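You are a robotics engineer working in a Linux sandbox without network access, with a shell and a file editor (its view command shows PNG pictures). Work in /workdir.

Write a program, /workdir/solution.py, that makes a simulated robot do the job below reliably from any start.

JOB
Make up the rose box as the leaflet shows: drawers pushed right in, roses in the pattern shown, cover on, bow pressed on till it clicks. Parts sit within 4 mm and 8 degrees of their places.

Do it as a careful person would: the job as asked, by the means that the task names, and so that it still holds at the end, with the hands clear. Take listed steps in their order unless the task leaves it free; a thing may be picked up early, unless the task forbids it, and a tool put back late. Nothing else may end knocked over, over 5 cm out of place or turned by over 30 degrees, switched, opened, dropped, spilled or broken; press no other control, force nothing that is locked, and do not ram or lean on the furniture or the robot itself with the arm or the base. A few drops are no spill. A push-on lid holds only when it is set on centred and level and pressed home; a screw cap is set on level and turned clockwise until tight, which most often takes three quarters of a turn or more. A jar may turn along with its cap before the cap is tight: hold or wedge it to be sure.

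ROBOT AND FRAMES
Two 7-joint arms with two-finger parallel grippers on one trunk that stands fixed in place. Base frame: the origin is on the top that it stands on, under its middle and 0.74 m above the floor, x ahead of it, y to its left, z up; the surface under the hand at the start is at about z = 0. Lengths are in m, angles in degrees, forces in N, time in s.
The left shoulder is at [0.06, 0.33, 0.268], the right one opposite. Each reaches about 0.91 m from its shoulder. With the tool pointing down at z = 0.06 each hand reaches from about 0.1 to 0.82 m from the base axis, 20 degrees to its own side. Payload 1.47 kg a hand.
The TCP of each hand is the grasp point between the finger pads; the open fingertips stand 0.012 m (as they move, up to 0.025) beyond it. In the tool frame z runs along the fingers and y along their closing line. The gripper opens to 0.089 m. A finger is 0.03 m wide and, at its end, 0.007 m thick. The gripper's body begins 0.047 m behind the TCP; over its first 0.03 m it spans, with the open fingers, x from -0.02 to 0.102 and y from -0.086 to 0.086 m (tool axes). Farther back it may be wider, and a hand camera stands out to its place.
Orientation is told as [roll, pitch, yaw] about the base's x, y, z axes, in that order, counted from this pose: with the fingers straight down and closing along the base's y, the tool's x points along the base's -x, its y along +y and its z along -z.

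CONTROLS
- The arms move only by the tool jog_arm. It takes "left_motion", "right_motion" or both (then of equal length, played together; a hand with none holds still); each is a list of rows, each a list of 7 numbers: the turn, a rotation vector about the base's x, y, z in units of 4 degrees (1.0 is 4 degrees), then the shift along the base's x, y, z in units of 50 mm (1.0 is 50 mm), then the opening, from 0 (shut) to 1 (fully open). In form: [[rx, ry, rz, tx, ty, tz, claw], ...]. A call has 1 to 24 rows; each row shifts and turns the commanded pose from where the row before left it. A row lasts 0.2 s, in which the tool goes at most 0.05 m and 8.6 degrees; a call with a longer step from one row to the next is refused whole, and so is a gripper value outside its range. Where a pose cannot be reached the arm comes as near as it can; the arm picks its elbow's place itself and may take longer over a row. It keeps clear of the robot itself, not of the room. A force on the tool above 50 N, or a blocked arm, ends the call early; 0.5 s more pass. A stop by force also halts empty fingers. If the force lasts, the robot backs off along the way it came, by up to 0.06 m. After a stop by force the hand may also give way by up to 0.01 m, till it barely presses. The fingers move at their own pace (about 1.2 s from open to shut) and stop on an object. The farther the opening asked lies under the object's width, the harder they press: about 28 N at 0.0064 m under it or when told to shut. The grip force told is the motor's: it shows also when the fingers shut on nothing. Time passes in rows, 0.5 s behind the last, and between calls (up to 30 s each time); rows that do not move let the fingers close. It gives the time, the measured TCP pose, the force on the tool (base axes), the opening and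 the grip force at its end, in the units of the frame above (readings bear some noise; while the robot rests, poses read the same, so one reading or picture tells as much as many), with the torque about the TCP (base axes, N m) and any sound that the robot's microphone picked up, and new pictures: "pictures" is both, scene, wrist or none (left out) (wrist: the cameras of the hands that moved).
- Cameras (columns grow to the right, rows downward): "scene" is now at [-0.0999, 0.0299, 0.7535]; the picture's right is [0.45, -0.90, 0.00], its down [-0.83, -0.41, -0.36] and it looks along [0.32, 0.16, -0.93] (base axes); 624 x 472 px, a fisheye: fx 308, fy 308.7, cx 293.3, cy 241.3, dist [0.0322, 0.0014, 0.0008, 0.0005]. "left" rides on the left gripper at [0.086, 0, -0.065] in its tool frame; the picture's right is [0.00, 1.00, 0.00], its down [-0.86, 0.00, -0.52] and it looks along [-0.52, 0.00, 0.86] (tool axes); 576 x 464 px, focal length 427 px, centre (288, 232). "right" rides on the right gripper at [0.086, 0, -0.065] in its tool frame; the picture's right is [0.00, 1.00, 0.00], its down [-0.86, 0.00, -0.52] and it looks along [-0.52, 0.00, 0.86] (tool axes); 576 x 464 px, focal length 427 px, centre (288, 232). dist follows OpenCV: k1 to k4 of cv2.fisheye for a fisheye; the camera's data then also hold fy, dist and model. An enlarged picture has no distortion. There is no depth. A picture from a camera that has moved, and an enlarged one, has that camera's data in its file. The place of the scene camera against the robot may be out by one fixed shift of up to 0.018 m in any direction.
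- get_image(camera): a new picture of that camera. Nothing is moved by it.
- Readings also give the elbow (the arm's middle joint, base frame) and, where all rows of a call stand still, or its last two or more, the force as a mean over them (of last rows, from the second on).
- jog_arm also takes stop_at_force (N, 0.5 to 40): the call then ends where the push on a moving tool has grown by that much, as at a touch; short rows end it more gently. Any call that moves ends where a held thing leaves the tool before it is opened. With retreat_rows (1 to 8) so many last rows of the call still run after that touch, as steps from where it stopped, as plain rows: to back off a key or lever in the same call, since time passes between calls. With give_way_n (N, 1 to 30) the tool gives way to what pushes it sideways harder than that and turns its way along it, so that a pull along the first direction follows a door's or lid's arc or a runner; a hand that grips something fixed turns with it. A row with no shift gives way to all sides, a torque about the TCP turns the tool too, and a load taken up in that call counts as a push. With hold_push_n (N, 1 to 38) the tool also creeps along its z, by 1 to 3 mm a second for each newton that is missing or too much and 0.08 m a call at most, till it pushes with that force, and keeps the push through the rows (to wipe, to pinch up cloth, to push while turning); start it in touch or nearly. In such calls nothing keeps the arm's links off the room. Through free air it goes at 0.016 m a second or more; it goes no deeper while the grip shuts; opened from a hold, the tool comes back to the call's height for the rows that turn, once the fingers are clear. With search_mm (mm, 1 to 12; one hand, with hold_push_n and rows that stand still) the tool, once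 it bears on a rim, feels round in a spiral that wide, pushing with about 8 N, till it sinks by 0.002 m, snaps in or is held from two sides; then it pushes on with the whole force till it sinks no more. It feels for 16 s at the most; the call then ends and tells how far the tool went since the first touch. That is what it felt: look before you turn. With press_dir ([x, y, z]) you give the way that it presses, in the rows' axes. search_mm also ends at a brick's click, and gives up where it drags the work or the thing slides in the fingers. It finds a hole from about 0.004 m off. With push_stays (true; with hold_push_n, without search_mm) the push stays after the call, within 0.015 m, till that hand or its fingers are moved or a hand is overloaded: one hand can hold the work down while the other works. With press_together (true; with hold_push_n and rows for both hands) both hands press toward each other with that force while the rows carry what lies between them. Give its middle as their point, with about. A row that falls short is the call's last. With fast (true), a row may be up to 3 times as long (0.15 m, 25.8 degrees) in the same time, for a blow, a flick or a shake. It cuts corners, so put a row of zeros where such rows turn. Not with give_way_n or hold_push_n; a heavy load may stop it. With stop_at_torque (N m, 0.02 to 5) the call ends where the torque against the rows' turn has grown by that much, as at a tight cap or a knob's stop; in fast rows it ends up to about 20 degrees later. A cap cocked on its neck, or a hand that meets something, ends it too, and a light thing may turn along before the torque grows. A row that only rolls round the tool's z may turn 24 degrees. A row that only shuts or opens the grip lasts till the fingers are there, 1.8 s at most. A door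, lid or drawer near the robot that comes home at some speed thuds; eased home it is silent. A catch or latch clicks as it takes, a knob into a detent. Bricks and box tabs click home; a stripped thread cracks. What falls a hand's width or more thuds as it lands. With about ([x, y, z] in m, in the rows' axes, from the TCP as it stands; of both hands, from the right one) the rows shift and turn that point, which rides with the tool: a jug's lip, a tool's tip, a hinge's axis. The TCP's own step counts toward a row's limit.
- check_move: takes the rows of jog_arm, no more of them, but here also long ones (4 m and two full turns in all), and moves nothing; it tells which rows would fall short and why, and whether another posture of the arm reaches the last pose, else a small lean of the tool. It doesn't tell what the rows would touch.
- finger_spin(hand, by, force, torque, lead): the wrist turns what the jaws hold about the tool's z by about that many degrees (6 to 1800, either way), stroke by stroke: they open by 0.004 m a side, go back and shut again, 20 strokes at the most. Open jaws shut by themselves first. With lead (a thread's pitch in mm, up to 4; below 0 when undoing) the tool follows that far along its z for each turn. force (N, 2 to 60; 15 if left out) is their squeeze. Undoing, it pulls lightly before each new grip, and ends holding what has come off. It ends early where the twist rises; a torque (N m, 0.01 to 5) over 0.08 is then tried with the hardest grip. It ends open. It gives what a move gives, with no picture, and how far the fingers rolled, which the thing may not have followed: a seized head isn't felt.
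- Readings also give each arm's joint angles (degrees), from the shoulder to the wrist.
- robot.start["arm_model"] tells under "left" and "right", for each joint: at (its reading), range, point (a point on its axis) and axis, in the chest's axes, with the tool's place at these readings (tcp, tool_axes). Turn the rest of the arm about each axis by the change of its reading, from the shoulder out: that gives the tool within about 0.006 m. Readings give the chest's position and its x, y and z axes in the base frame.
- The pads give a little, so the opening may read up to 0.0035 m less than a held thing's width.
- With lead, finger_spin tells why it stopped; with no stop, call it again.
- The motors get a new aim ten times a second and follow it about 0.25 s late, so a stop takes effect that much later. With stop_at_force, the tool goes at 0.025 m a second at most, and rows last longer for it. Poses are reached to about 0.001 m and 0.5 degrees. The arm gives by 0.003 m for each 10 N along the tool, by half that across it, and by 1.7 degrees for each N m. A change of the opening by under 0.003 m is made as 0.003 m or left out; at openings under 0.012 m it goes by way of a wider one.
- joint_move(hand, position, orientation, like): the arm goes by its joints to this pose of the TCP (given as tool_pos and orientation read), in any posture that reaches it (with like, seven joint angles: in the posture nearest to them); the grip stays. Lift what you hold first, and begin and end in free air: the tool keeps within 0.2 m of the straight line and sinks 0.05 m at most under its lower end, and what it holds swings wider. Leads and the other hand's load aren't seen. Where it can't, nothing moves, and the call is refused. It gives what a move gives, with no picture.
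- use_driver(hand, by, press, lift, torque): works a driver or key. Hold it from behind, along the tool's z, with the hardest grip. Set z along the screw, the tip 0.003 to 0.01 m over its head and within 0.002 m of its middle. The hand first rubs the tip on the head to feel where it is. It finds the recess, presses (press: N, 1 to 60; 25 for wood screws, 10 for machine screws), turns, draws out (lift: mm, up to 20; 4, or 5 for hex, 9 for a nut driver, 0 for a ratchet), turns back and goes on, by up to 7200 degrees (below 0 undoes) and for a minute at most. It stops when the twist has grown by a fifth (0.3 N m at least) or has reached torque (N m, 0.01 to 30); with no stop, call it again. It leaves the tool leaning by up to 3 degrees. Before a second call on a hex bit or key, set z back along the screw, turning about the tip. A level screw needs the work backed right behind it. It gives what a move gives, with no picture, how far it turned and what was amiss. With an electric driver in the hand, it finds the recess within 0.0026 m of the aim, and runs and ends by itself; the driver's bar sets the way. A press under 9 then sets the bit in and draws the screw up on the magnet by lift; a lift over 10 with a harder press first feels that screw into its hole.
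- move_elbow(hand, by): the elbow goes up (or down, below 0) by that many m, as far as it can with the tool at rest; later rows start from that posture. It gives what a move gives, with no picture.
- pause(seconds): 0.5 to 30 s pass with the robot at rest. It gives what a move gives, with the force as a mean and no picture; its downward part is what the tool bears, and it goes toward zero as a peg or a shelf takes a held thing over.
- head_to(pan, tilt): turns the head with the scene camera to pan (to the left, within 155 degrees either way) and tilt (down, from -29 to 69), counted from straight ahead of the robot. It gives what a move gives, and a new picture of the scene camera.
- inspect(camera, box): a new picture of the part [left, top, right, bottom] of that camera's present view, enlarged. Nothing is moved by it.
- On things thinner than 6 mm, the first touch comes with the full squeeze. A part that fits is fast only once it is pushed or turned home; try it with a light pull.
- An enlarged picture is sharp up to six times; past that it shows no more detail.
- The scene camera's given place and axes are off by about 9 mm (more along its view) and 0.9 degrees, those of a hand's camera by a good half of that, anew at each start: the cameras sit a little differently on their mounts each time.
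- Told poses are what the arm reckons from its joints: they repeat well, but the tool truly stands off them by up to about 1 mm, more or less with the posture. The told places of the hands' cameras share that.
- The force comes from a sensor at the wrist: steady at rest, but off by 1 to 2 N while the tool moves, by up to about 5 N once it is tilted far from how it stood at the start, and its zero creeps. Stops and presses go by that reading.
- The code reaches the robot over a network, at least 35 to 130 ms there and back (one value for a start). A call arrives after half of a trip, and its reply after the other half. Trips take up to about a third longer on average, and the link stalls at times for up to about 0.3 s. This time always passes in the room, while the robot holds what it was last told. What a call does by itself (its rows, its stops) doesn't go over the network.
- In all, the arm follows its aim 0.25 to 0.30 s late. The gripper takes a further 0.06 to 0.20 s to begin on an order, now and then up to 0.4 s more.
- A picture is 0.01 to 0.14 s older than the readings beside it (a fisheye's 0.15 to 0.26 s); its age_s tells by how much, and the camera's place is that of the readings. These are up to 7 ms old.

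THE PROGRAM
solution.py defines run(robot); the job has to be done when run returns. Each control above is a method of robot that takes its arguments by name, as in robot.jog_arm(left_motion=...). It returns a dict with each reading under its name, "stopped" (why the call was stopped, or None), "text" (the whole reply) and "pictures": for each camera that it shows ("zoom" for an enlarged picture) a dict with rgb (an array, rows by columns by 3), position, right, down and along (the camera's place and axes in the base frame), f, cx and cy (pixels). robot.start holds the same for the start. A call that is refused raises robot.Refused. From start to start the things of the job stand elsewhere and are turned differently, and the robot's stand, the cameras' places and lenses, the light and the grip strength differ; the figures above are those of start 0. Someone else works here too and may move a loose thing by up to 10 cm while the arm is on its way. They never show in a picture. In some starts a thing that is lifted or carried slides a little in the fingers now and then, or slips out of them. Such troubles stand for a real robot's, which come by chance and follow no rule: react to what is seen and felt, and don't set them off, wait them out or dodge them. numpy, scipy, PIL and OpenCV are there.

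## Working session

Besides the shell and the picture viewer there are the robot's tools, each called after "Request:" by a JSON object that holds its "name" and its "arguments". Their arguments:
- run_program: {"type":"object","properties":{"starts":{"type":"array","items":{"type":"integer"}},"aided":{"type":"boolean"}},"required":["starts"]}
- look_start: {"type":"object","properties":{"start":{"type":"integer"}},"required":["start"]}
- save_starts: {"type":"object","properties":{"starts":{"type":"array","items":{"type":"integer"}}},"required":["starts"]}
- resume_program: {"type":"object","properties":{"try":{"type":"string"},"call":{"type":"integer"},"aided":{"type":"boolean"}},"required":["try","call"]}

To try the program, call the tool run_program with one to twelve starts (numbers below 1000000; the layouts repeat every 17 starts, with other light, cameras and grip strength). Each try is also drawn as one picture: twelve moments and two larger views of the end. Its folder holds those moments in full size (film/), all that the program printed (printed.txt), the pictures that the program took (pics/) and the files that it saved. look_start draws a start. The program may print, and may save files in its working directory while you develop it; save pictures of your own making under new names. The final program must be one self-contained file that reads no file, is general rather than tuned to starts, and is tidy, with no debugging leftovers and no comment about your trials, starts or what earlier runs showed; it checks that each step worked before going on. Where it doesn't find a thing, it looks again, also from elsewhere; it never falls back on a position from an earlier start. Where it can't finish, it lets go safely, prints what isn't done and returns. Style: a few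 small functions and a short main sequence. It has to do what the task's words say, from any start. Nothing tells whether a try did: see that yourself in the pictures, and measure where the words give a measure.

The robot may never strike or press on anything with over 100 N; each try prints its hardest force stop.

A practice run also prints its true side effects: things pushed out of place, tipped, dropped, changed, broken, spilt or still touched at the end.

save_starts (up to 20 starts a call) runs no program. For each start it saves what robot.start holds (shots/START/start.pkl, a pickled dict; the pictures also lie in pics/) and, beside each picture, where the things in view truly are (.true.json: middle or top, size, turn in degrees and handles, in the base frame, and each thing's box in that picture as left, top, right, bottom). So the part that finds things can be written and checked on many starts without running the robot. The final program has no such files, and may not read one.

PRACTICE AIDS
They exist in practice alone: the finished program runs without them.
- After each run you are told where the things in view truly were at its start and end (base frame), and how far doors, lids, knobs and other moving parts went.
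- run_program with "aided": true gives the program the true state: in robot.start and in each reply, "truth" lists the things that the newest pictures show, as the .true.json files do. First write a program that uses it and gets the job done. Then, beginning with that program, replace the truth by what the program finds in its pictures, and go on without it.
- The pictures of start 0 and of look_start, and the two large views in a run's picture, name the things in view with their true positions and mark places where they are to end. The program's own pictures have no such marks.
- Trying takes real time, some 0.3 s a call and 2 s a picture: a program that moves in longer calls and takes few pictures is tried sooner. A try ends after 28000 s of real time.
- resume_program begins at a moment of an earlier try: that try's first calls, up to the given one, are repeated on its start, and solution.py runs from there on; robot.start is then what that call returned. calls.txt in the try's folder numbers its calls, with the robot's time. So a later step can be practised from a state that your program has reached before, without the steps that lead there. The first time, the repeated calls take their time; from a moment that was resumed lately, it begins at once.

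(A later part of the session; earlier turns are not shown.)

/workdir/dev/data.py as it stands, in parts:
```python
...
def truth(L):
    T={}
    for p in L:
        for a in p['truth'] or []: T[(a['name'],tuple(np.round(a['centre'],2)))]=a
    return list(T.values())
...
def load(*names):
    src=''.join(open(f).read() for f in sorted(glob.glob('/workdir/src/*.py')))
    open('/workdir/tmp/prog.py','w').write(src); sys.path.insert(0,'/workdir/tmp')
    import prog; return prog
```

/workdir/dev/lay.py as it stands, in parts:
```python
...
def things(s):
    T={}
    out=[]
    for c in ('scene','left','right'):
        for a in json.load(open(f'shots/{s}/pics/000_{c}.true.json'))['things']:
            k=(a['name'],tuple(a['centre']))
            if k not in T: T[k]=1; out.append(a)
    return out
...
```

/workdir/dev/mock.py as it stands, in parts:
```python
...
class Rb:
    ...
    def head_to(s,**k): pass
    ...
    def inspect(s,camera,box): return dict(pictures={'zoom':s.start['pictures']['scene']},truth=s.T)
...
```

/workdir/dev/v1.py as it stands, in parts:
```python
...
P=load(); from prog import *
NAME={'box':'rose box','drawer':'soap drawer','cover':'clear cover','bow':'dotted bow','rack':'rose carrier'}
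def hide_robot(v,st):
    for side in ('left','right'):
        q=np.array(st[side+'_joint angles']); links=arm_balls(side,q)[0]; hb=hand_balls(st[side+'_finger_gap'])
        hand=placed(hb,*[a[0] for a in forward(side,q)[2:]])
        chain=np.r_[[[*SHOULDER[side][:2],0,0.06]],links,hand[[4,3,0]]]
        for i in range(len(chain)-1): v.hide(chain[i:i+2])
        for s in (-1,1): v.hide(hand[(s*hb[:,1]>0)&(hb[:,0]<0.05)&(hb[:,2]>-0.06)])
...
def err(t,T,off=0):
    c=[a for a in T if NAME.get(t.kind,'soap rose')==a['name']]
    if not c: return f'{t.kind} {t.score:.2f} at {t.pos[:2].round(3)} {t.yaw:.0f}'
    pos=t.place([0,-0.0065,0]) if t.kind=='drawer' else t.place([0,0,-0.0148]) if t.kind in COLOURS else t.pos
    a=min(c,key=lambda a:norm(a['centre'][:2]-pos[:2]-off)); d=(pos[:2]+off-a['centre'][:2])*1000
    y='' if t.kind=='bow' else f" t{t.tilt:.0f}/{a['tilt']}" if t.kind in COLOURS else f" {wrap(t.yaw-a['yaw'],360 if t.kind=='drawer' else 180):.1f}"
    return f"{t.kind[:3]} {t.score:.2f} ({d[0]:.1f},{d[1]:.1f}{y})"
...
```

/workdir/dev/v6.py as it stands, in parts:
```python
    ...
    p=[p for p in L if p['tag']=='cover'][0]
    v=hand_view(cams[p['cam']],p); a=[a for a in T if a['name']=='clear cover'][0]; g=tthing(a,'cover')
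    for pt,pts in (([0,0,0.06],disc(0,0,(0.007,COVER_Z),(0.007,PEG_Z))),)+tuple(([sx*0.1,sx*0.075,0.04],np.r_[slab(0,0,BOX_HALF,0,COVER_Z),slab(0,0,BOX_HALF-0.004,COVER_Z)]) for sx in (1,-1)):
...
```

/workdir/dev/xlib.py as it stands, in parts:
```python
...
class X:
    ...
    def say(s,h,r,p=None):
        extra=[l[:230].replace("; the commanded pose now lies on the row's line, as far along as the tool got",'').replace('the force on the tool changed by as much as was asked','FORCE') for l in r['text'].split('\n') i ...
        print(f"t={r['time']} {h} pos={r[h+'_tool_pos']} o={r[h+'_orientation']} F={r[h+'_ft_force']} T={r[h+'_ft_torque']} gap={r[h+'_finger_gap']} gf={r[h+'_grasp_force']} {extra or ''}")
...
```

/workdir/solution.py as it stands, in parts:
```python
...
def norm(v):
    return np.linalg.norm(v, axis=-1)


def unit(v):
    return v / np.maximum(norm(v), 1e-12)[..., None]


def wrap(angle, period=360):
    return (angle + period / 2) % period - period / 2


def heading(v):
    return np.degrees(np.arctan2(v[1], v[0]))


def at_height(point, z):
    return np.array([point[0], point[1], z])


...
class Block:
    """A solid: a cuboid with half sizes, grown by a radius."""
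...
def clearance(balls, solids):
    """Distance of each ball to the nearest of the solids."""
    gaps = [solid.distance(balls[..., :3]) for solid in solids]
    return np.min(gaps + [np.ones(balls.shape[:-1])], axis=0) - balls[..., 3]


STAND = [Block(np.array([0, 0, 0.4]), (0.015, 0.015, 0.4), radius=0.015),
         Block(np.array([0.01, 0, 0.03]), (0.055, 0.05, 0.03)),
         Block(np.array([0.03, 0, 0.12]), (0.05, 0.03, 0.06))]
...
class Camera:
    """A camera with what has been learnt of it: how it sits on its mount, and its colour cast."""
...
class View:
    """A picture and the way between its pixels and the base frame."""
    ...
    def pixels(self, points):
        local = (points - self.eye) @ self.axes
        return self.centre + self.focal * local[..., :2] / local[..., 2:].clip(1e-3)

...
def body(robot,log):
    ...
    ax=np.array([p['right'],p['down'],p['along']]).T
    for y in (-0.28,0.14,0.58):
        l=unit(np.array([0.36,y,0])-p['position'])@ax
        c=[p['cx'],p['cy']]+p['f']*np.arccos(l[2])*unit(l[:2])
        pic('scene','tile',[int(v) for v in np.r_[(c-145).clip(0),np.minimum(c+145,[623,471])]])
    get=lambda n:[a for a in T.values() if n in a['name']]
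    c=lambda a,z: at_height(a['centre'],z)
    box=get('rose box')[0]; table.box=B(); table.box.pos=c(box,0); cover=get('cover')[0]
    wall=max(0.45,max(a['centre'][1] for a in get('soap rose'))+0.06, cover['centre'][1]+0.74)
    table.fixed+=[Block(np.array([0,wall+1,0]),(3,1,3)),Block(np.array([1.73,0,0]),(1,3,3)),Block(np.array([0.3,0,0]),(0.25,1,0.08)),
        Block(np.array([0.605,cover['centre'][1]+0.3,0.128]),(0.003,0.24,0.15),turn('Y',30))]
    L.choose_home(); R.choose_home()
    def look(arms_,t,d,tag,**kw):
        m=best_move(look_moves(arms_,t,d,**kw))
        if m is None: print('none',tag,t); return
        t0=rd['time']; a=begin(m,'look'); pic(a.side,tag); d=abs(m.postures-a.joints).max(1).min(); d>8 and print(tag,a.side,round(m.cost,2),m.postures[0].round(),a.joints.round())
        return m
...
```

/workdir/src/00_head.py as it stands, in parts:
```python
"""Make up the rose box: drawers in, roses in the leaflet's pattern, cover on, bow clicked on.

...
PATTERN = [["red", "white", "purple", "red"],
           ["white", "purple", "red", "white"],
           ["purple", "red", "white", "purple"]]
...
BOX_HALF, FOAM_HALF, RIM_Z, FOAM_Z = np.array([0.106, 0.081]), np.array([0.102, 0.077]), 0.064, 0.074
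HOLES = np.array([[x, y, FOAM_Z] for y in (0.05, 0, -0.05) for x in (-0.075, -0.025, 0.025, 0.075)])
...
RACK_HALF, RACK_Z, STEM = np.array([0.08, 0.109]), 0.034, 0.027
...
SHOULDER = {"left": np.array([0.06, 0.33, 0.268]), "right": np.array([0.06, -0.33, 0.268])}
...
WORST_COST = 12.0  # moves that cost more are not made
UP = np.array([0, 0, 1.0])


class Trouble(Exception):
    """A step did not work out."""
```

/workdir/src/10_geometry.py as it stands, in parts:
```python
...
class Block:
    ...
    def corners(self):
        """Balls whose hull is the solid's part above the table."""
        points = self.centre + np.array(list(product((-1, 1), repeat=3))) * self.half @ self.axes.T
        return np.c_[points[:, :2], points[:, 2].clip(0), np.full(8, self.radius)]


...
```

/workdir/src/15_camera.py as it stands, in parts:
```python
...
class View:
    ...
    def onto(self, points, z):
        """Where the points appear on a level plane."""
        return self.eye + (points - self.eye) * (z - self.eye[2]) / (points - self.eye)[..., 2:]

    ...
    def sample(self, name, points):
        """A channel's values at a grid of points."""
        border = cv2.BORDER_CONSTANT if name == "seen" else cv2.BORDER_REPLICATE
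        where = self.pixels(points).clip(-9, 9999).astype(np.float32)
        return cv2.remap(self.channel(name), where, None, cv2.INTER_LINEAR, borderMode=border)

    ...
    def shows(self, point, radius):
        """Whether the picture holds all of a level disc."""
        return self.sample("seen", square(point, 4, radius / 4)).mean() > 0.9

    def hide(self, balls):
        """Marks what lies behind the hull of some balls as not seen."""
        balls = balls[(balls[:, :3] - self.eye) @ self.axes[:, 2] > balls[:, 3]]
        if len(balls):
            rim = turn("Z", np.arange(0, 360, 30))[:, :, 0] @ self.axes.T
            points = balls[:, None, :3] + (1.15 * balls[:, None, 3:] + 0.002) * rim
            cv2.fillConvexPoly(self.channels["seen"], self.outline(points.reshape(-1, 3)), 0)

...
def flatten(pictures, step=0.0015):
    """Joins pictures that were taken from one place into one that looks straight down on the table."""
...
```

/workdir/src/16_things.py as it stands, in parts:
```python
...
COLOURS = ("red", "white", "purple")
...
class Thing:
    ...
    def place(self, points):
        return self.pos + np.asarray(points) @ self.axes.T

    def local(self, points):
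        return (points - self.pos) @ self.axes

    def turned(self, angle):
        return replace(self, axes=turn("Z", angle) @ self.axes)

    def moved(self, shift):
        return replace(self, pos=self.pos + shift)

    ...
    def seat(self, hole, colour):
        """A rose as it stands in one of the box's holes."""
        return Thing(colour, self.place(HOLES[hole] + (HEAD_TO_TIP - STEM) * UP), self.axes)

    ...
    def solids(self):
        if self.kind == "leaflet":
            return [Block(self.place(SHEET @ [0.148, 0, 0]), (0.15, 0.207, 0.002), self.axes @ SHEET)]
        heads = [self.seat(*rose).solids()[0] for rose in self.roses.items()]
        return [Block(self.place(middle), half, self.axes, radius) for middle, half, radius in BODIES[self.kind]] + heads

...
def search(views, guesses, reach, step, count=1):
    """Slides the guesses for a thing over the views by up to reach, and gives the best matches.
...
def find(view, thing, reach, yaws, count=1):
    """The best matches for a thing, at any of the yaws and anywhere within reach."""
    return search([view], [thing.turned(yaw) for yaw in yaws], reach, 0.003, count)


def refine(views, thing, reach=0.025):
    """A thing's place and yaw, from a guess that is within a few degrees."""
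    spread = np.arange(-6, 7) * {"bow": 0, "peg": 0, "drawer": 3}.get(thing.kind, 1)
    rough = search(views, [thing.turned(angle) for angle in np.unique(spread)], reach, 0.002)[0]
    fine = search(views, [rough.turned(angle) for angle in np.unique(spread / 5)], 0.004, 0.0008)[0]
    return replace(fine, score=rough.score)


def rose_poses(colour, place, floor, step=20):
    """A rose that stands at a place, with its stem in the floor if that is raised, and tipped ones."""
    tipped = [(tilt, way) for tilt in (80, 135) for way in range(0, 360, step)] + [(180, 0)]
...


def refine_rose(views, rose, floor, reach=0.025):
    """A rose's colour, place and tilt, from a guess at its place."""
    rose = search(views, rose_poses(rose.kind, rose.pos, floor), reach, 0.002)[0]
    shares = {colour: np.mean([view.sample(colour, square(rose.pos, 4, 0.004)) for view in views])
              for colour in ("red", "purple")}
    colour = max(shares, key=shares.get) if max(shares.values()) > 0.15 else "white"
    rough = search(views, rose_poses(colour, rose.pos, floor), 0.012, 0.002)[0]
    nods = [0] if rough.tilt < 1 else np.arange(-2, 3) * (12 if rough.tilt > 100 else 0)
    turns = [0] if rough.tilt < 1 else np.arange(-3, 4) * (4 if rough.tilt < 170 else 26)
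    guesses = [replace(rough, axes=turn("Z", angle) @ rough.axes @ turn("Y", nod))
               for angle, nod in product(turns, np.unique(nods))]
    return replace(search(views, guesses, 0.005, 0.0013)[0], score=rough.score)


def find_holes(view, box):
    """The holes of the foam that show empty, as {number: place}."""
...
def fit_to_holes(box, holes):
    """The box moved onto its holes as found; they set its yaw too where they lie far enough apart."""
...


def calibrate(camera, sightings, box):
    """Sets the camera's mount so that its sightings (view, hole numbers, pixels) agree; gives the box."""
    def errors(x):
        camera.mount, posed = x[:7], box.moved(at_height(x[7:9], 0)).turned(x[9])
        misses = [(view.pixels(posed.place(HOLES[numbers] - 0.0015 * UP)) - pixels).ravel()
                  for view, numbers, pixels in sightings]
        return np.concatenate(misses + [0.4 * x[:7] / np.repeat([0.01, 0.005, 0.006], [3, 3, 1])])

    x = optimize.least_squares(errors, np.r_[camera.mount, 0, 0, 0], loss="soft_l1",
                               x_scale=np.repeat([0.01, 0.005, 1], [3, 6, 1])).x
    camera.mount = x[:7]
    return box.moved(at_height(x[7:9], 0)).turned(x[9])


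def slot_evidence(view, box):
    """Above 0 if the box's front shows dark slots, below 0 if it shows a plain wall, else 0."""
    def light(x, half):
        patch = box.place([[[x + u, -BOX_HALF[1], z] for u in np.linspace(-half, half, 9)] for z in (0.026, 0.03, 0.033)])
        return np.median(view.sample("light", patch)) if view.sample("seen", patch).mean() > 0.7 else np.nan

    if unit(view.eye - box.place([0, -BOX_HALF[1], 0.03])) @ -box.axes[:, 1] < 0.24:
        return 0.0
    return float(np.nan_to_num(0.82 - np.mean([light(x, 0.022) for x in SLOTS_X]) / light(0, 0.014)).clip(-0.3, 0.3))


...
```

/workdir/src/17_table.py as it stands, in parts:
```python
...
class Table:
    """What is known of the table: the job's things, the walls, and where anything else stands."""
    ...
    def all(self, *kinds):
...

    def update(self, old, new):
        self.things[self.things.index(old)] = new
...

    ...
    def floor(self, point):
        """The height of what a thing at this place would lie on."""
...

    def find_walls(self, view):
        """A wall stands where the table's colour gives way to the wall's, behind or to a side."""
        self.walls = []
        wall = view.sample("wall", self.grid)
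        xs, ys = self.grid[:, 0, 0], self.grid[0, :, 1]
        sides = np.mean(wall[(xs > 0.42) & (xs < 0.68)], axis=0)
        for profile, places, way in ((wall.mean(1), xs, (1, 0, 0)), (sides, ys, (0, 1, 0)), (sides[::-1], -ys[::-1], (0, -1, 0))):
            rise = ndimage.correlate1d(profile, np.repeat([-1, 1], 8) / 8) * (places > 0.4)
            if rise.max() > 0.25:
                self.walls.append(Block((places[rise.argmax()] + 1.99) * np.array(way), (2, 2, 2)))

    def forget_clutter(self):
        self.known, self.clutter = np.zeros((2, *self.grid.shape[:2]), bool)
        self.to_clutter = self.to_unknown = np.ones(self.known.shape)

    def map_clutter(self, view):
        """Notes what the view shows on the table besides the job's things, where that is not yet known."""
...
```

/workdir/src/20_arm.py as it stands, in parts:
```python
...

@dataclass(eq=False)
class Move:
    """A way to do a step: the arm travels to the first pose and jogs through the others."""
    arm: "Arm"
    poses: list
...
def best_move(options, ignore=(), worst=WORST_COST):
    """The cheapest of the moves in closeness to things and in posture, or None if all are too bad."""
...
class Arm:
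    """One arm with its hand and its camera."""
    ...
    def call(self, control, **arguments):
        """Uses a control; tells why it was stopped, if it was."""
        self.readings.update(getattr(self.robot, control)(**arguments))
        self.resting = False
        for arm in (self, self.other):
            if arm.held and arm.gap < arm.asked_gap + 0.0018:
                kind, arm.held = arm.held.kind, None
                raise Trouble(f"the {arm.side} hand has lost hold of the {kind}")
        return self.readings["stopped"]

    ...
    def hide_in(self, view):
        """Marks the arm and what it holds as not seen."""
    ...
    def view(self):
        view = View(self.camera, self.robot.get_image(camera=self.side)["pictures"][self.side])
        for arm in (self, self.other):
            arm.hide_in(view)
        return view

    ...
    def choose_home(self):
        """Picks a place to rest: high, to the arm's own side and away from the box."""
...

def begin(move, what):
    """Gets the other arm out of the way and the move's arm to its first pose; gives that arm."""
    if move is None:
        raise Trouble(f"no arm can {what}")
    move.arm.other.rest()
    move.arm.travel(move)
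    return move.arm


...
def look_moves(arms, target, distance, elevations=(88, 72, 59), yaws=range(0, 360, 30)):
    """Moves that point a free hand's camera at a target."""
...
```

View /workdir/tmp/a.png

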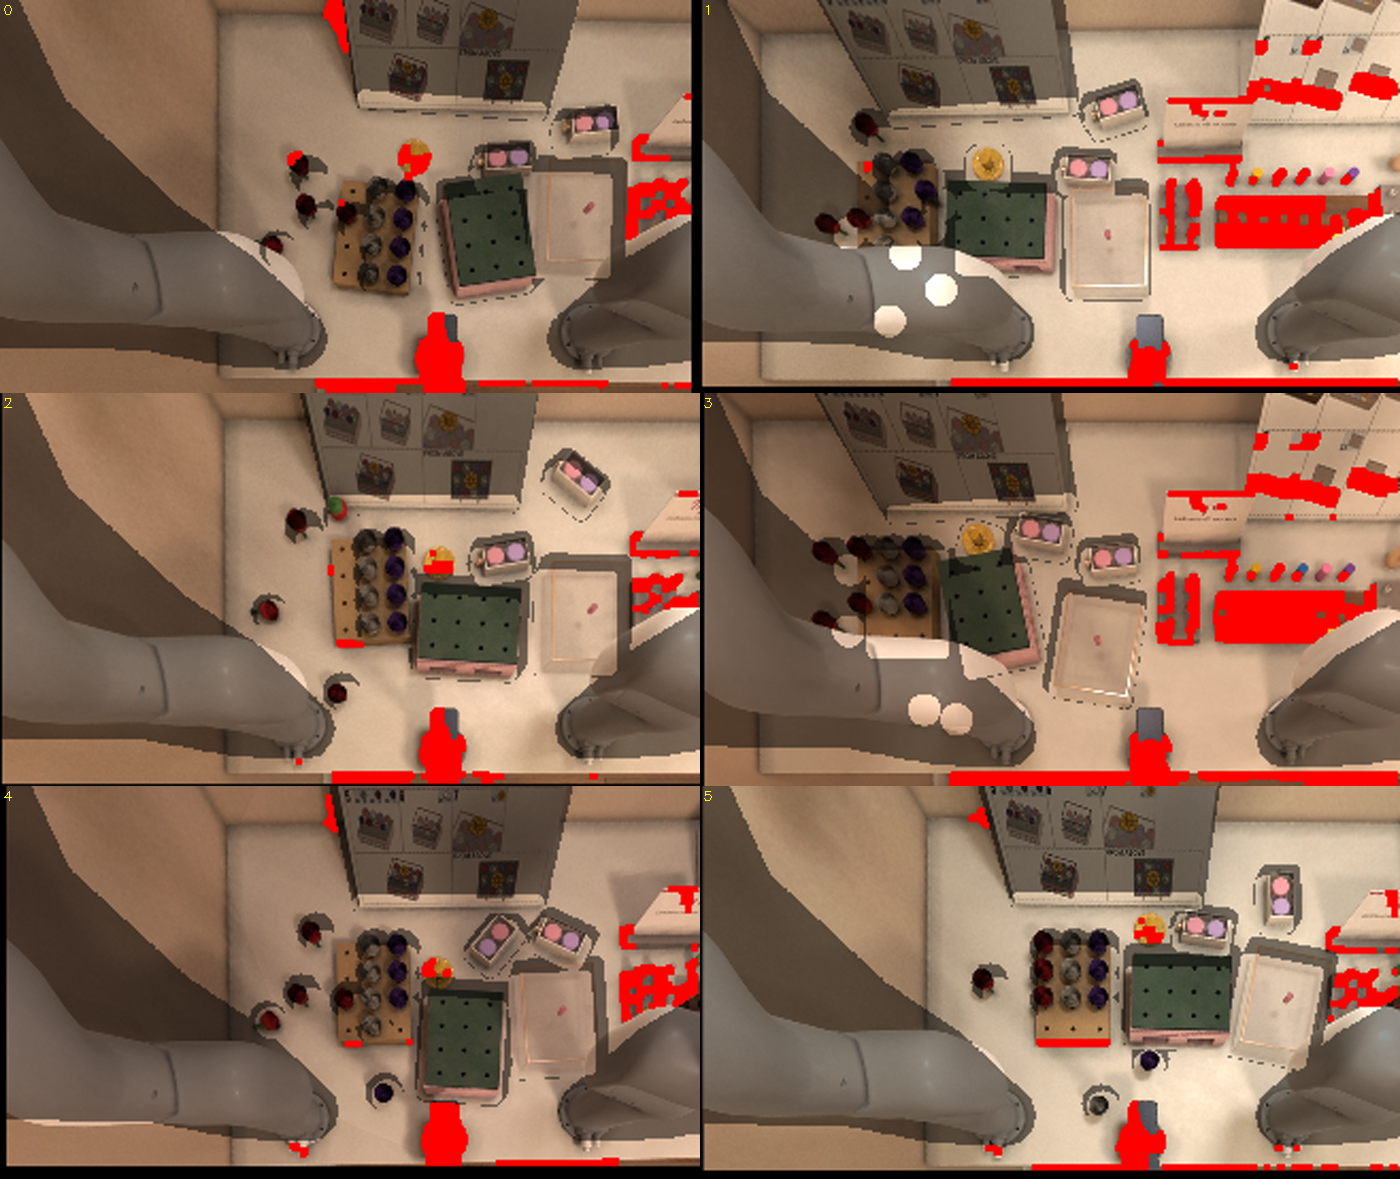

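```bash
cd /workdir && python3 - <<'EOF'
p='src/17_table.py'; s=open(p).read()
old=s[s.index("    def find_walls"):s.index("    def forget_clutter")]
new='''    def find_walls(self, view):
        """A wall stands where the table's colour gives way to the wall's, behind or to a side."""
        self.walls = []
        wall = view.sample("wall", self.grid)
        xs, ys = self.grid[:, 0, 0], self.grid[0, :, 1]
        beside = wall[(xs > 0.4) & (xs < 0.7)].T
        for strips, places, way in ((wall, xs, (1, 0, 0)), (beside, ys, (0, 1, 0)), (beside[::-1], -ys[::-1], (0, -1, 0))):
            rises = ndimage.correlate1d(strips, np.repeat([-1, 1], 6) / 6, axis=0)
            rise = np.sort(rises, axis=1)[:, -40:].mean(1) * (places > (0.62 if way[0] else 0.42))
            if rise.max() > 0.45:
                self.walls.append(Block((places[rise.argmax()] + 1.99) * np.array(way), (2, 2, 2)))

'''
s=s.replace(old,new)
open(p,'w').write(s)
p='src/16_things.py'; s=open(p).read()
old=s[s.index("def calibrate("):s.index("def slot_evidence")]
new='''def fit_mount(camera, misses, extras=0):
    """Sets a camera's mount, and gives some extra unknowns, so that misses(extras) in pixels are least."""
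    def errors(x):
        camera.mount = x[:7]
        return np.r_[np.ravel(misses(x[7:])), 0.4 * x[:7] / np.repeat([0.01, 0.005, 0.006], [3, 3, 1])]

    x = optimize.least_squares(errors, np.r_[camera.mount, np.zeros(extras)], loss="soft_l1", x_scale=0.01).x
    camera.mount = x[:7]
    return x[7:]


def calibrate(camera, sightings, box):
    """Makes a hand camera's sightings (view, hole numbers, pixels) of the box agree; gives the box."""
    def posed(x):
        return box.moved(at_height(x, 0)).turned(np.degrees(x[2]))

    return posed(fit_mount(camera, lambda x: np.concatenate(
        [view.pixels(posed(x).place(HOLES[numbers] - 0.0015 * UP)) - pixels for view, numbers, pixels in sightings]), 3))


def align(view, things):
    """Makes the scene camera show things at the places where the hands' cameras have found them."""
    pairs = [(thing, search([view], [thing], 0.035, 0.002)[0]) for thing in things]
    pairs = [(thing.pos, view.pixels(match.pos)) for thing, match in pairs if match.score > 0.3]
    fit_mount(view.camera, lambda _: [view.pixels(place) - pixel for place, pixel in pairs])


'''
s=s.replace(old,new)
open(p,'w').write(s)
EOF
cat > src/30_survey.py <<'EOF'


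# ---------------------------------------------------------------- looking over the table

class Bench:
    """The robot with its two arms and its scene camera, and what it knows of the table."""

    def __init__(self, robot):
        self.robot, self.table, self.camera = robot, Table(), Camera()
        readings = dict(robot.start)
        self.arms = [Arm(side, robot, readings, self.table) for side in ("right", "left")]
        self.arms[0].other, self.arms[1].other = self.arms[::-1]
        self.calibrated = False

    def held(self, kind):
        return [arm for arm in self.arms if arm.held and arm.held.kind == kind]

    def rest(self):
        for arm in sorted(self.arms, key=lambda arm: arm.pos[2]):
            arm.choose_home()
            arm.rest()

    def scene(self):
        """The table from above, joined from three enlarged pictures of the scene camera."""
        picture = self.robot.head_to(pan=10, tilt=58)["pictures"]["scene"]
        view, tiles = View(Camera(), picture), []
        for y in (-0.28, 0.14, 0.58):
            ray = unit([0.36, y, 0] - view.eye) @ view.axes
            middle = view.centre + view.focal * np.arccos(ray[2]) * unit(ray[:2])
            box = np.r_[(middle - 145).clip(0), np.minimum(middle + 145, np.subtract(picture["rgb"].shape[1::-1], 1))]
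            tiles.append(self.robot.inspect(camera="scene", box=box.astype(int).tolist())["pictures"]["zoom"])
        view = View(self.camera, flatten(tiles))
        for arm in self.arms:
            arm.hide_in(view)
        return view

    def look(self, moves):
        """The picture from the best of some moves, or None if none can be made."""
        move = best_move(moves)
        return move and begin(move, "look").view()


def side_looks(arms, box, side):
    """Moves that show the box's top and its front (side 1) or its back (side -1)."""
    yaws = box.yaw + 90 * side + np.array([0, 20, -20, 40, -40])
    return look_moves(arms, box.place([0, 0, 0.05]), 0.26, (52, 45), yaws)


def learn_box(bench):
    """Calibrates both hands' cameras on the holes of the box, and finds on which side its slots are."""
    table, evidence = bench.table, 0.0
    for arm in bench.arms:
        sightings = []
        for side in (0, 1, -1, 2):
            box = table.box
            if side in (1, -1):
                view = bench.look(side_looks([arm], box, side))
            elif len(sightings) < 3:
                yaws = heading(arm.axes[:, 0]) + np.arange(-120, 121, 30) if side else range(0, 360, 30)
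                view = bench.look(look_moves([arm], box.place([0, 0, FOAM_Z]), 0.25, (59, 50) if side else (88, 72), yaws))
            else:
                break
            box = view and refine([view], box, 0.12)
            holes = find_holes(view, box) if box else {}
            if len(holes) >= 6:
                sightings.append((view, list(holes), view.pixels(np.array(list(holes.values())))))
                box = table.update(table.box, calibrate(arm.camera, sightings, box))
                evidence += slot_evidence(view, box) - slot_evidence(view, box.turned(180))
    if evidence == 0:
        raise Trouble("the box and its slots are not to be seen")
    table.update(table.box, table.box.turned(0 if evidence > 0 else 180))
    bench.calibrated = True


def locate_box(bench, scene):
    """Finds the box, and moves the scene camera's view to where the hands' cameras see it."""
    table = bench.table
    box = replace(table.box or Thing("box", MIDDLE), pos=MIDDLE)
    table.things = [refine([scene], find(scene, box, 0.6, range(-90, 90, 3))[0])]
    rough = table.box
    table.things += find(scene, Thing("leaflet", MIDDLE), 0.6, range(-20, 21, 4))
    table.find_walls(scene)
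    bench.rest()
    if not bench.calibrated:
        learn_box(bench)
    else:
        view = bench.look(look_moves(bench.arms, rough.place([0, 0, FOAM_Z]), 0.28))
        track_box(table, view)
    scene.camera.mount[3:6] += (table.box.pos - rough.pos) @ scene.told_axes
    table.things[1:] = find(scene, Thing("leaflet", MIDDLE), 0.6, range(-20, 21, 4))
    table.find_walls(scene)


def track_box(table, view, least=0.15):
    """Follows the box in a hand's picture; gives it, with the holes that show empty."""
    box = view and refine([view], table.box, 0.12)
    if not box or box.score < least:
        raise Trouble("the box is not where it was")
    holes = find_holes(view, box)
    return table.update(table.box, fit_to_holes(box, holes) if holes else box), holes


def sweep(bench, views, most):
    """Adds hands' pictures of those parts of the table that none of the views shows."""
    table = bench.table
    grid = table.grid + 0.03 * UP
    unseen = (clearance(np.insert(grid, 3, 0.015, -1), table.solids()) > 0) & (abs(grid[..., 0] - 0.28) < 0.3)
    unseen &= np.min([norm(grid[..., :2] - shoulder[:2]) for shoulder in SHOULDER.values()], axis=0) < 0.7
    unseen &= norm(grid - table.box.pos) < 0.62
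    for view in views:
        unseen &= view.sample("seen", grid) < 0.5
    for _ in range(most):
        patches = ndimage.binary_opening(unseen, np.ones((7, 7)))
        if not patches.any():
            return
        spot = grid[patches][ndimage.gaussian_filter(patches * 1.0, 14)[patches].argmax()]
        view = bench.look(move for distance in (0.38, 0.3) for move in look_moves(bench.arms, spot, distance, (80, 65)))
        unseen &= norm(grid - spot) > 0.06
        if view:
            views.append(view)
            unseen &= ndimage.minimum_filter(view.sample("seen", grid), 5) < 0.5


def guesses_in(view, kind, table):
    """Where things of a kind may be in a view of the table."""
    middle = at_height(view.onto(view.eye + view.axes[:, 2], 0), 0) if view.picture["along"][2] > -1 else MIDDLE
    reach = 0.62 if middle is MIDDLE else 0.3
    if kind in COLOURS:
        return search([view], rose_poses(kind, middle, 0, 30), reach, 0.003, 7)
    if kind == "cover":
        pegs = search([view], [Thing("peg", middle)], reach, 0.002, 3)
        return [find(view, Thing(kind, at_height(peg.pos, 0)), 0.012, range(-90, 90, 2))[0] for peg in pegs]
    yaws = {"drawer": range(-180, 180, 10), "rack": range(-90, 90, 4), "bow": [0]}[kind]
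    return find(view, Thing(kind, middle), reach, yaws, 3)


def sight(table, views, thing):
    """A thing as some close views show it, or None if it isn't there."""
    if thing.is_rose:
        seen = refine_rose(views, thing, table.floor)
    else:
        seen = refine(views, thing)
    return seen if seen.score > LEAST_SCORE[thing.kind] else None


def examine(bench, views, guess):
    """Checks a guess in hands' pictures from close by, and takes such pictures where they are lacking."""
    middle = guess.pos if guess.is_rose else guess.pos + 0.03 * UP
    radius, distance = {"cover": (0.07, 0.3), "rack": (0.07, 0.32)}.get(guess.kind, (0.035, 0.25))
    close = [view for view in views if norm(view.eye - middle) < distance + 0.09 and view.shows(middle, radius)
             and unit(view.eye - middle)[2] > 0.78]
    for needed in range(1, 3 if guess.is_rose and bench.table.floor(middle) != RACK_Z else 2):
        if len(close) < needed:
            moves = look_moves(bench.arms, middle, distance, (65, 55) if close else (88, 72, 59))
            view = bench.look(move for move in moves if all(
                move.poses[0][1][:, 2] @ other.camera_tool[:, 2] < 2 for other in []))
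            close += [view] * bool(view)
            views += [view] * bool(view)
        close.sort(key=lambda view: norm(view.eye - middle))
        guess = close and sight(bench.table, close[:needed], guess)
        if not guess:
            return None
    return guess


def gather(bench, views, kind, count):
    """Puts up to so many things of a kind on the table's list, trying the likeliest places first."""
    table = bench.table
    guesses = [guess for view in views for guess in guesses_in(view, kind, table)]
    tried = []
    for guess in sorted(guesses, key=lambda guess: -guess.score):
        if len(table.all(kind)) >= count or len(tried) >= count + 3 or guess.score < 0.7 * LEAST_SCORE[kind]:
            break
        if is_new(table, guess) and all(norm(guess.pos - place) > 0.03 for place in tried):
            thing = examine(bench, views, guess)
            tried.append(guess.pos)
            if thing and is_new(table, thing):
                table.things.append(thing)


def is_new(table, thing):
    """Whether a thing could be at its place, given what is already known to be on the table."""
    known = table.all(thing.kind) + [table.box.seat(*rose) for rose in table.box.roses.items()] * thing.is_rose
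    known += table.all(*COLOURS) * thing.is_rose
    if any(norm((other.pos - thing.pos)[:2]) < 0.03 for other in known):
        return False
    leaflet = table.all("leaflet")[0].local(thing.pos)
    behind = leaflet[0] > 0.025 and abs(leaflet[1]) < 0.2
    return not behind and clearance(np.r_[thing.pos, 0], STAND + table.walls) > 0 and thing.pos[0] > -0.05


def wanted(bench):
    """How many things of each kind should be loose on the table."""
    box = bench.table.box
    counts = {"rack": 1, "cover": 1, "drawer": 2 - len(box.drawers), "bow": 1}
    counts.update({colour: sum(row.count(colour) for row in PATTERN) - list(box.roses.values()).count(colour)
                   for colour in ("purple", "red", "white")})
    return {kind: count - len(bench.held(kind)) for kind, count in counts.items()}


def survey(bench):
    """Finds everything anew: first from above, then with the hands' cameras."""
    table = bench.table
    bench.rest()
    scene = bench.scene()
    locate_box(bench, scene)
    views, more = [scene], []
    sweep(bench, views, 4)
    for thorough in (False, True):
        for kind, count in wanted(bench).items():
            if thorough and len(table.all(kind)) < count and not more:
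                more = views[1:]
                sweep(bench, more, 10)
                views = [scene] + more
            if len(table.all(kind)) < count:
                gather(bench, views, kind, count)
    align(scene, table.things)
    table.find_walls(scene)
    table.forget_clutter()
    for view in views:
        table.map_clutter(view)
EOF
python3 - <<'EOF'
p='/workdir/src/30_survey.py'; s=open(p).read()
s=s.replace('''            moves = look_moves(bench.arms, middle, distance, (65, 55) if close else (88, 72, 59))
            view = bench.look(move for move in moves if all(
                move.poses[0][1][:, 2] @ other.camera_tool[:, 2] < 2 for other in []))
''','''            yaws = heading(close[0].eye - middle) + np.arange(-90, 91, 30) if close else range(0, 360, 30)
            view = bench.look(look_moves(bench.arms, middle, distance, (62, 72) if close else (88, 72, 59), yaws))
''')
open(p,'w').write(s)
p='/workdir/src/16_things.py'; s=open(p).read()
s=s.replace('''def refine_rose(views, rose, floor, reach=0.025):
    """A rose's colour, place and tilt, from a guess at its place."""
    rose = search(views, rose_poses(rose.kind, rose.pos, floor), reach, 0.002)[0]
''','''def refine_rose(views, rose, floor):
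    """A rose's colour, place and tilt, from a guess at its place; floor(place) is the height under it."""
    rose = search(views, rose_poses(rose.kind, rose.pos, floor(rose.pos)), 0.028, 0.002)[0]
''')
s=s.replace("rose_poses(colour, rose.pos, floor), 0.012","rose_poses(colour, rose.pos, floor(rose.pos)), 0.015")
s=s.replace('''

@dataclass(eq=False)
class Thing:''','''
# How well a match must score in a close picture to count as the thing.
LEAST_SCORE = {"rack": 0.25, "cover": 0.2, "drawer": 0.35, "bow": 0.35, "red": 0.5, "purple": 0.5, "white": 0.42}


@dataclass(eq=False)
class Thing:''')
open(p,'w').write(s)
p='/workdir/src/00_head.py'; s=open(p).read()
s=s.replace("UP = np.array([0, 0, 1.0])\n","UP = np.array([0, 0, 1.0])\nMIDDLE = np.array([0.33, 0.18, 0])  # of the part of the table that is searched\n")
open(p,'w').write(s)
p='/workdir/src/20_arm.py'; s=open(p).read()
s=s.replace('''        for arm in (self, self.other):
            arm.hide_in(view)
        return view
''','''        hide_robot(view, (self, self.other))
        return view
''')
s=s.replace('''def begin(move''','''def hide_robot(view, arms):
    for arm in arms:
        arm.hide_in(view)
    for solid in STAND[:3]:
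        view.hide(solid.corners())


def begin(move''')
open(p,'w').write(s)
p='/workdir/src/30_survey.py'; s=open(p).read()
s=s.replace('''        for arm in self.arms:
            arm.hide_in(view)
        return view
''','''        hide_robot(view, self.arms)
        return view
''')
open(p,'w').write(s)
EOF
cat > dev/harness.py <<'EOF'


# ================================================================ dev harness
import pickle as _pk, time as _time, os as _os, traceback as _tb
class _Proxy:
    def __init__(s, robot): s._r=robot; s.n=0; s.start=robot.start; s.Refused=robot.Refused; s.truth={}; s.t=0; s.texts=[]; s._note(robot.start)
    def _note(s,r):
        for a in r.get('truth') or []:
            s.truth={k:v for k,v in s.truth.items() if not (v['name']==a['name'] and (a['name'] not in('soap rose','soap drawer') or norm(np.subtract(v['centre'],a['centre']))<0.02))}
            s.truth[id(a)]=a
        s.t=r.get('time',s.t)
    def __getattr__(s,name):
        f=getattr(s._r,name)
        def g(**k):
            s.n+=1
            try: r=f(**k)
            except s.Refused as e: _say('REFUSED',name,str(e)[:200]); raise
            s._note(r)
            for l in r['text'].split('\n'):
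                if l.startswith(('left_','right_','chest','head','time','stops so far','hardest press')) or 'changed by as much' in l or 'picture' in l or not l.strip(): continue
                _say('   text:',l[:200])
            return r
        return g
_R=None; _T0=_time.time()
def _say(*a): print(f'[{_R.n} {_R.t:.0f}s]',*a,flush=True)
_NAME={'box':'rose box','drawer':'soap drawer','cover':'clear cover','bow':'dotted bow','rack':'rose carrier'}
def _err(t):
    s=f'{t.kind}({t.pos[0]:.3f},{t.pos[1]:.3f},{t.pos[2]:.3f} y{t.yaw:.0f}'+(f' t{t.tilt:.0f}' if t.tilt>1 else '')+f' s{t.score:.2f})'
    c=[a for a in _R.truth.values() if _NAME.get(t.kind,'soap rose' if t.is_rose else '')==a['name']]
    if not c: return s
    pos=t.place([0,-0.0065,0]) if t.kind=='drawer' else t.place([0,0,-0.0148]) if t.is_rose else t.pos
    a=min(c,key=lambda a:norm(a['centre'][:2]-pos[:2])); d=(pos[:2]-a['centre'][:2])*1000
    y='' if t.kind=='bow' else f" t{a['tilt']}" if t.is_rose else f" {wrap(t.yaw-a['yaw'],180 if t.kind in('cover','rack') else 360):.1f}"
    return s+f'<{d[0]:.1f},{d[1]:.1f}{y}>'
def _fmt(a):
    if isinstance(a,Thing): return _err(a)
    if isinstance(a,Arm): return a.side
    if isinstance(a,Move): return f'Move({a.arm.side} c{a.cost:.1f} {a.poses[-1][0].round(3)} lean{np.degrees(np.arccos(-a.poses[-1][1][2,2])):.0f})'
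    if isinstance(a,(list,tuple)): return '['+' '.join(_fmt(b) for b in a)+']'
    if isinstance(a,np.ndarray): return str(a.round(4))
    if isinstance(a,float): return f'{a:.4f}'
    if isinstance(a,dict): return '{%d}'%len(a)
    if isinstance(a,(int,str,bool,type(None))): return str(a)
    return ''
def _trace(name):
    if name not in globals(): return
    f=globals()[name]
    def g(*a,**k):
        r=f(*a,**k); _say(name,*[_fmt(b) for b in a if not isinstance(b,(list,Table))],'->',_fmt(r)); return r
    globals()[name]=g
_ti=Trouble.__init__
def _tinit(s,*a):
    _ti(s,*a); _say('TROUBLE',*a,'|',' < '.join(f'{f.name}:{f.lineno}' for f in _tb.extract_stack()[-2:-8:-1] if f.name!='g'))
Trouble.__init__=_tinit
def _save(bench,tag):
    r=bench.robot; rd=bench.arms[0].readings; rd.pop('pictures',None)
    for o in (bench,*bench.arms): o.robot=None
    _pk.dump(_plain(bench),open(f'state_{r.n}_{tag}.pkl','wb'))
    for o in (bench,*bench.arms): o.robot=r
import sys as _sys, types as _ty
def _plain(b):
    m=_sys.modules.setdefault('prog',_ty.ModuleType('prog'))
    for c in (Bench,Table,Arm,Camera,Thing,Block,Move): c.__module__='prog'; setattr(m,c.__name__,c)
    return b
def _checkpoint(name):
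    if name not in globals(): return
    f=globals()[name]
    def g(bench,*a,**k):
        _say(f'== {name}',*[_fmt(b) for b in a],f'real {_time.time()-_T0:.0f}s cpu {_time.process_time():.0f}s'); _save(bench,name); return f(bench,*a,**k)
    globals()[name]=g
_survey=survey
def survey(bench):
    _survey(bench); t=bench.table
    _say('surveyed walls',[round(float(abs(w.centre).max()-2),2) for w in t.walls],'missing',{k:n-len(t.all(k)) for k,n in wanted(bench).items() if n!=len(t.all(k))},f'real {_time.time()-_T0:.0f}s')
    print('    ',' '.join(_err(x) for x in t.things)); _save(bench,'surveyed')
for _n in _TRACE: _trace(_n)
for _n in ('fit_drawer','plant_rose','put_cover','put_bow','make_room','tidy_up'): _checkpoint(_n)
_run=run if 'run' in globals() else None
def run(robot):
    global _R, Bench, survey
    _R=_Proxy(robot)
    if _RESUME:
        _plain(None); b=_pk.load(open(_RESUME,'rb')); _R.n=int(_RESUME.split('state_')[1].split('_')[0])
        for o in (b,*b.arms): o.robot=_R
        b.arms[0].readings.update({k:v for k,v in robot.start.items() if k!='pictures'})
        init=Bench.__init__; Bench.__init__=lambda s,r: s.__dict__.update(b.__dict__)
        real=survey
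        def survey(bench):
            global survey
            survey=real
    if _ONLY: exec(_ONLY,globals(),{'bench':Bench(_R)})
    else: _run(_R)
    _say(f'END real {_time.time()-_T0:.0f}s cpu {_time.process_time():.0f}s')
EOF
cat > dev/build.py <<'EOF'
"""build.py [--final] [--resume pkl] [--only code] [--trace a,b]"""
import argparse,glob
p=argparse.ArgumentParser(); p.add_argument('--final',action='store_true'); p.add_argument('--resume',default=''); p.add_argument('--only',default=''); p.add_argument('--trace',default='')
a=p.parse_args()
src=''.join(open(f).read() for f in sorted(glob.glob('/workdir/src/*.py')))
if not a.final:
    import os
    src+=f"\n_RESUME={(os.path.abspath(a.resume) if a.resume else '')!r}; _ONLY={a.only!r}; _TRACE={[t for t in a.trace.split(',') if t]!r}\n"+open('/workdir/dev/harness.py').read()
open('/workdir/solution.py','w').write(src); compile(src,'solution.py','exec'); print(len(src.split('\n')),'lines')
EOF
python3 dev/build.py --only "survey(bench); bench.rest()" --trace examine && python3 -m pyflakes solution.py 2>/dev/null | head
```

```text
1246 lines
```

Request:
{"name": "run_program", "arguments": {"starts": [4,5], "aided": true}}

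```text
start 4: the program crashed; ended at 35 s after 21 calls; force stops 0; side effects: none; picture: runs/016_start4/film.png
truly, at the start (base frame, m): rose box middle [0.319, 0.126, 0.037], turned -98.0 degrees; soap drawer middle [0.459, 0.078, 0.015], turned 178.0 degrees; soap drawer middle [0.517, -0.13, 0.015], turned 159.0 degrees; soap rose middle [0.464, 0.407, 0.038], turned -91.0 degrees; soap rose middle [0.464, 0.349, 0.038], turned -91.0 degrees; soap rose middle [0.463, 0.291, 0.038], turned -91.0 degrees; soap rose middle [0.472, 0.472, 0.031], turned -3.0 degrees; soap rose middle [0.406, 0.35, 0.038], turned -91.0 degrees; soap rose middle [0.405, 0.292, 0.038], turned -91.0 degrees; soap rose middle [0.346, 0.474, 0.031], turned 82.0 degrees; soap rose middle [0.348, 0.35, 0.038], turned -91.0 degrees; soap rose middle [0.347, 0.292, 0.038], turned -91.0 degrees; soap rose middle [0.153, 0.176, 0.031], turned -2.0 degrees; clear cover middle [0.309, -0.101, 0.037], turned -5.0 degrees; dotted bow middle [0.48, 0.215, 0.015], turned -90.0 degrees; rose carrier middle [0.377, 0.35, 0.017], turned -91.0 degrees
truly, at the end (base frame, m): rose box middle [0.319, 0.126, 0.037], turned -98.0 degrees; soap drawer middle [0.459, 0.078, 0.015], turned 178.0 degrees; soap drawer middle [0.517, -0.13, 0.015], turned 159.0 degrees; soap rose middle [0.464, 0.407, 0.038], turned -91.0 degrees; soap rose middle [0.464, 0.349, 0.038], turned -91.0 degrees; soap rose middle [0.463, 0.291, 0.038], turned -91.0 degrees; soap rose middle [0.472, 0.472, 0.031], turned -3.0 degrees; soap rose middle [0.406, 0.35, 0.038], turned -91.0 degrees; soap rose middle [0.405, 0.292, 0.038], turned -91.0 degrees; soap rose middle [0.346, 0.474, 0.031],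 turned 82.0 degrees; soap rose middle [0.348, 0.35, 0.038], turned -91.0 degrees; soap rose middle [0.347, 0.292, 0.038], turned -91.0 degrees; soap rose middle [0.259, 0.527, 0.031], turned 156.0 degrees; soap rose middle [0.168, 0.36, 0.031], turned -172.0 degrees; soap rose middle [0.153, 0.176, 0.031], turned -2.0 degrees; clear cover middle [0.309, -0.101, 0.037], turned -5.0 degrees
[4 10s]    text: 1.45 times; it has an f, cx and cy of its own
[5 10s]    text: 1.83 times; it has an f, cx and cy of its own
[6 10s]    text: 1.36 times; it has an f, cx and cy of its own
[10 18s]    text: taken
[12 20s]    text: taken
[14 23s]    text: taken
[17 30s]    text: taken
[19 32s]    text: taken
[21 35s]    text: taken
[21 35s] TROUBLE the box and its slots are not to be seen | learn_box:1000 < locate_box:1015 < survey:1135 < survey:1225 < <module>:1 < run:1243
Traceback (most recent call last):
  File "solution.py", line 1243, in run
    if _ONLY: exec(_ONLY,globals(),{'bench':Bench(_R)})
              ~~~~^^^^^^^^^^^^^^^^^^^^^^^^^^^^^^^^^^^^^
  File "<string>", line 1, in <module>
  File "solution.py", line 1225, in survey
    _survey(bench); t=bench.table
    ~~~~~~~^^^^^^^
  File "solution.py", line 1135, in survey
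    locate_box(bench, scene)
    ~~~~~~~~~~^^^^^^^^^^^^^^
  File "solution.py", line 1015, in locate_box
    learn_box(bench)
    ~~~~~~~~~^^^^^^^
  File "solution.py", line 1000, in learn_box
    raise Trouble("the box and its slots are not to be seen")
<run_path>.Trouble: the box and its slots are not to be seen

start 5: the program crashed; ended at 31 s after 32 calls; force stops 0; side effects: none; picture: runs/016_start5/film.png
truly, at the start (base frame, m): rose box middle [0.28, 0.317, 0.037], turned -92.0 degrees; soap drawer middle [0.416, 0.139, 0.015], turned 176.0 degrees; soap drawer middle [0.557, 0.073, 0.015], turned -163.0 degrees; soap rose middle [0.497, 0.608, 0.031], turned 95.0 degrees; soap rose middle [0.408, 0.561, 0.038], turned -89.0 degrees; soap rose middle [0.283, 0.692, 0.031], turned -22.0 degrees; soap rose middle [0.35, 0.561, 0.038], turned -89.0 degrees; soap rose middle [0.35, 0.475, 0.038], turned -73.0 degrees; soap rose middle [0.291, 0.618, 0.038], turned -89.0 degrees; soap rose middle [0.292, 0.56, 0.038], turned -89.0 degrees; soap rose middle [0.293, 0.502, 0.038], turned -89.0 degrees; soap rose middle [0.077, 0.597, 0.031], turned 57.0 degrees; soap rose middle [0.234, 0.559, 0.038], turned -89.0 degrees; soap rose middle [0.15, 0.476, 0.031], turned 2.0 degrees; clear cover middle [0.25, 0.086, 0.037], turned 1.0 degrees; dotted bow middle [0.438, 0.364, 0.015], turned -89.0 degrees
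truly, at the end (base frame, m): rose box middle [0.28, 0.317, 0.037], turned -92.0 degrees; soap drawer middle [0.416, 0.139, 0.015], turned 176.0 degrees; soap drawer middle [0.557, 0.073, 0.015], turned -163.0 degrees; soap rose middle [0.497, 0.608, 0.031], turned 95.0 degrees; soap rose middle [0.408, 0.561, 0.038], turned -89.0 degrees; soap rose middle [0.409, 0.503, 0.038], turned -89.0 degrees; soap rose middle [0.283, 0.692, 0.031], turned -22.0 degrees; soap rose middle [0.35, 0.561, 0.038], turned -89.0 degrees; soap rose middle [0.35, 0.475, 0.038], turned -73.0 degrees; soap rose middle [0.291, 0.618, 0.038], turned -89.0 degrees; soap rose middle [0.292, 0.56, 0.038], turned -89.0 degrees; soap rose middle [0.293, 0.502, 0.038], turned -89.0 degrees; soap rose middle [0.077, 0.597, 0.031], turned 57.0 degrees; soap rose middle [0.234, 0.559, 0.038], turned -89.0 degrees; soap rose middle [0.15, 0.476, 0.031], turned 2.0 degrees; clear cover middle [0.25, 0.086, 0.037], turned 1.0 degrees
way there; nothing moved
[23 26s] REFUSED joint_move it found no way there; nothing moved
[24 28s]    text: right hand out of reach, approached as far as the arm can: row 6 (row 6: the arm is stretched; short by 0.006 m and 0.0 degrees)
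[24 28s]    text: right joints allow a turn about the tool's z of: [70.0, -290.0]
[25 28s] REFUSED joint_move it found no way there; nothing moved
[26 28s] REFUSED joint_move it found no way there; nothing moved
[27 28s] REFUSED joint_move it found no way there; nothing moved
[28 30s]    text: right hand out of reach, approached as far as the arm can: row 2 (row 2: the arm is stretched; short by 0.006 m and 0.0 degrees)
[28 30s]    text: right joints allow a turn about the tool's z of: [70.0, -290.0]
[29 30s] REFUSED joint_move it found no way there; nothing moved
[30 30s] REFUSED joint_move it found no way there; nothing moved
[31 30s] REFUSED joint_move it found no way there; nothing moved
[32 31s]    text: right hand out of reach, approached as far as the arm can: row 2 (row 2: the arm is stretched; short by 0.006 m and 0.0 degrees)
[32 31s]    text: right joints allow a turn about the tool's z of: [70.0, -290.0]
[32 31s] TROUBLE the right arm finds no free way | travel:886 < begin:917 < look:970 < learn_box:987 < locate_box:1015 < survey:1135
Traceback (most recent call last):
  File "solution.py", line 1243, in run
    if _ONLY: exec(_ONLY,globals(),{'bench':Bench(_R)})
              ~~~~^^^^^^^^^^^^^^^^^^^^^^^^^^^^^^^^^^^^^
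  File "<string>", line 1, in <module>
  File "solution.py", line 1225, in survey
    _survey(bench); t=bench.table
    ~~~~~~~^^^^^^^
  File "solution.py", line 1135, in survey
    locate_box(bench, scene)
    ~~~~~~~~~~^^^^^^^^^^^^^^
  File "solution.py", line 1015, in locate_box
    learn_box(bench)
    ~~~~~~~~~^^^^^^^
  File "solution.py", line 987, in learn_box
    view = bench.look(side_looks([arm], box, side))
  File "solution.py", line 970, in look
    return move and begin(move, "look").view()
                    ~~~~~^^^^^^^^^^^^^^
  File "solution.py", line 917, in begin
    move.arm.travel(move)
    ~~~~~~~~~~~~~~~^^^^^^
  File "solution.py", line 886, in travel
    raise Trouble(f"the {self.side} arm finds no free way")
<run_path>.Trouble: the right arm finds no free way
```

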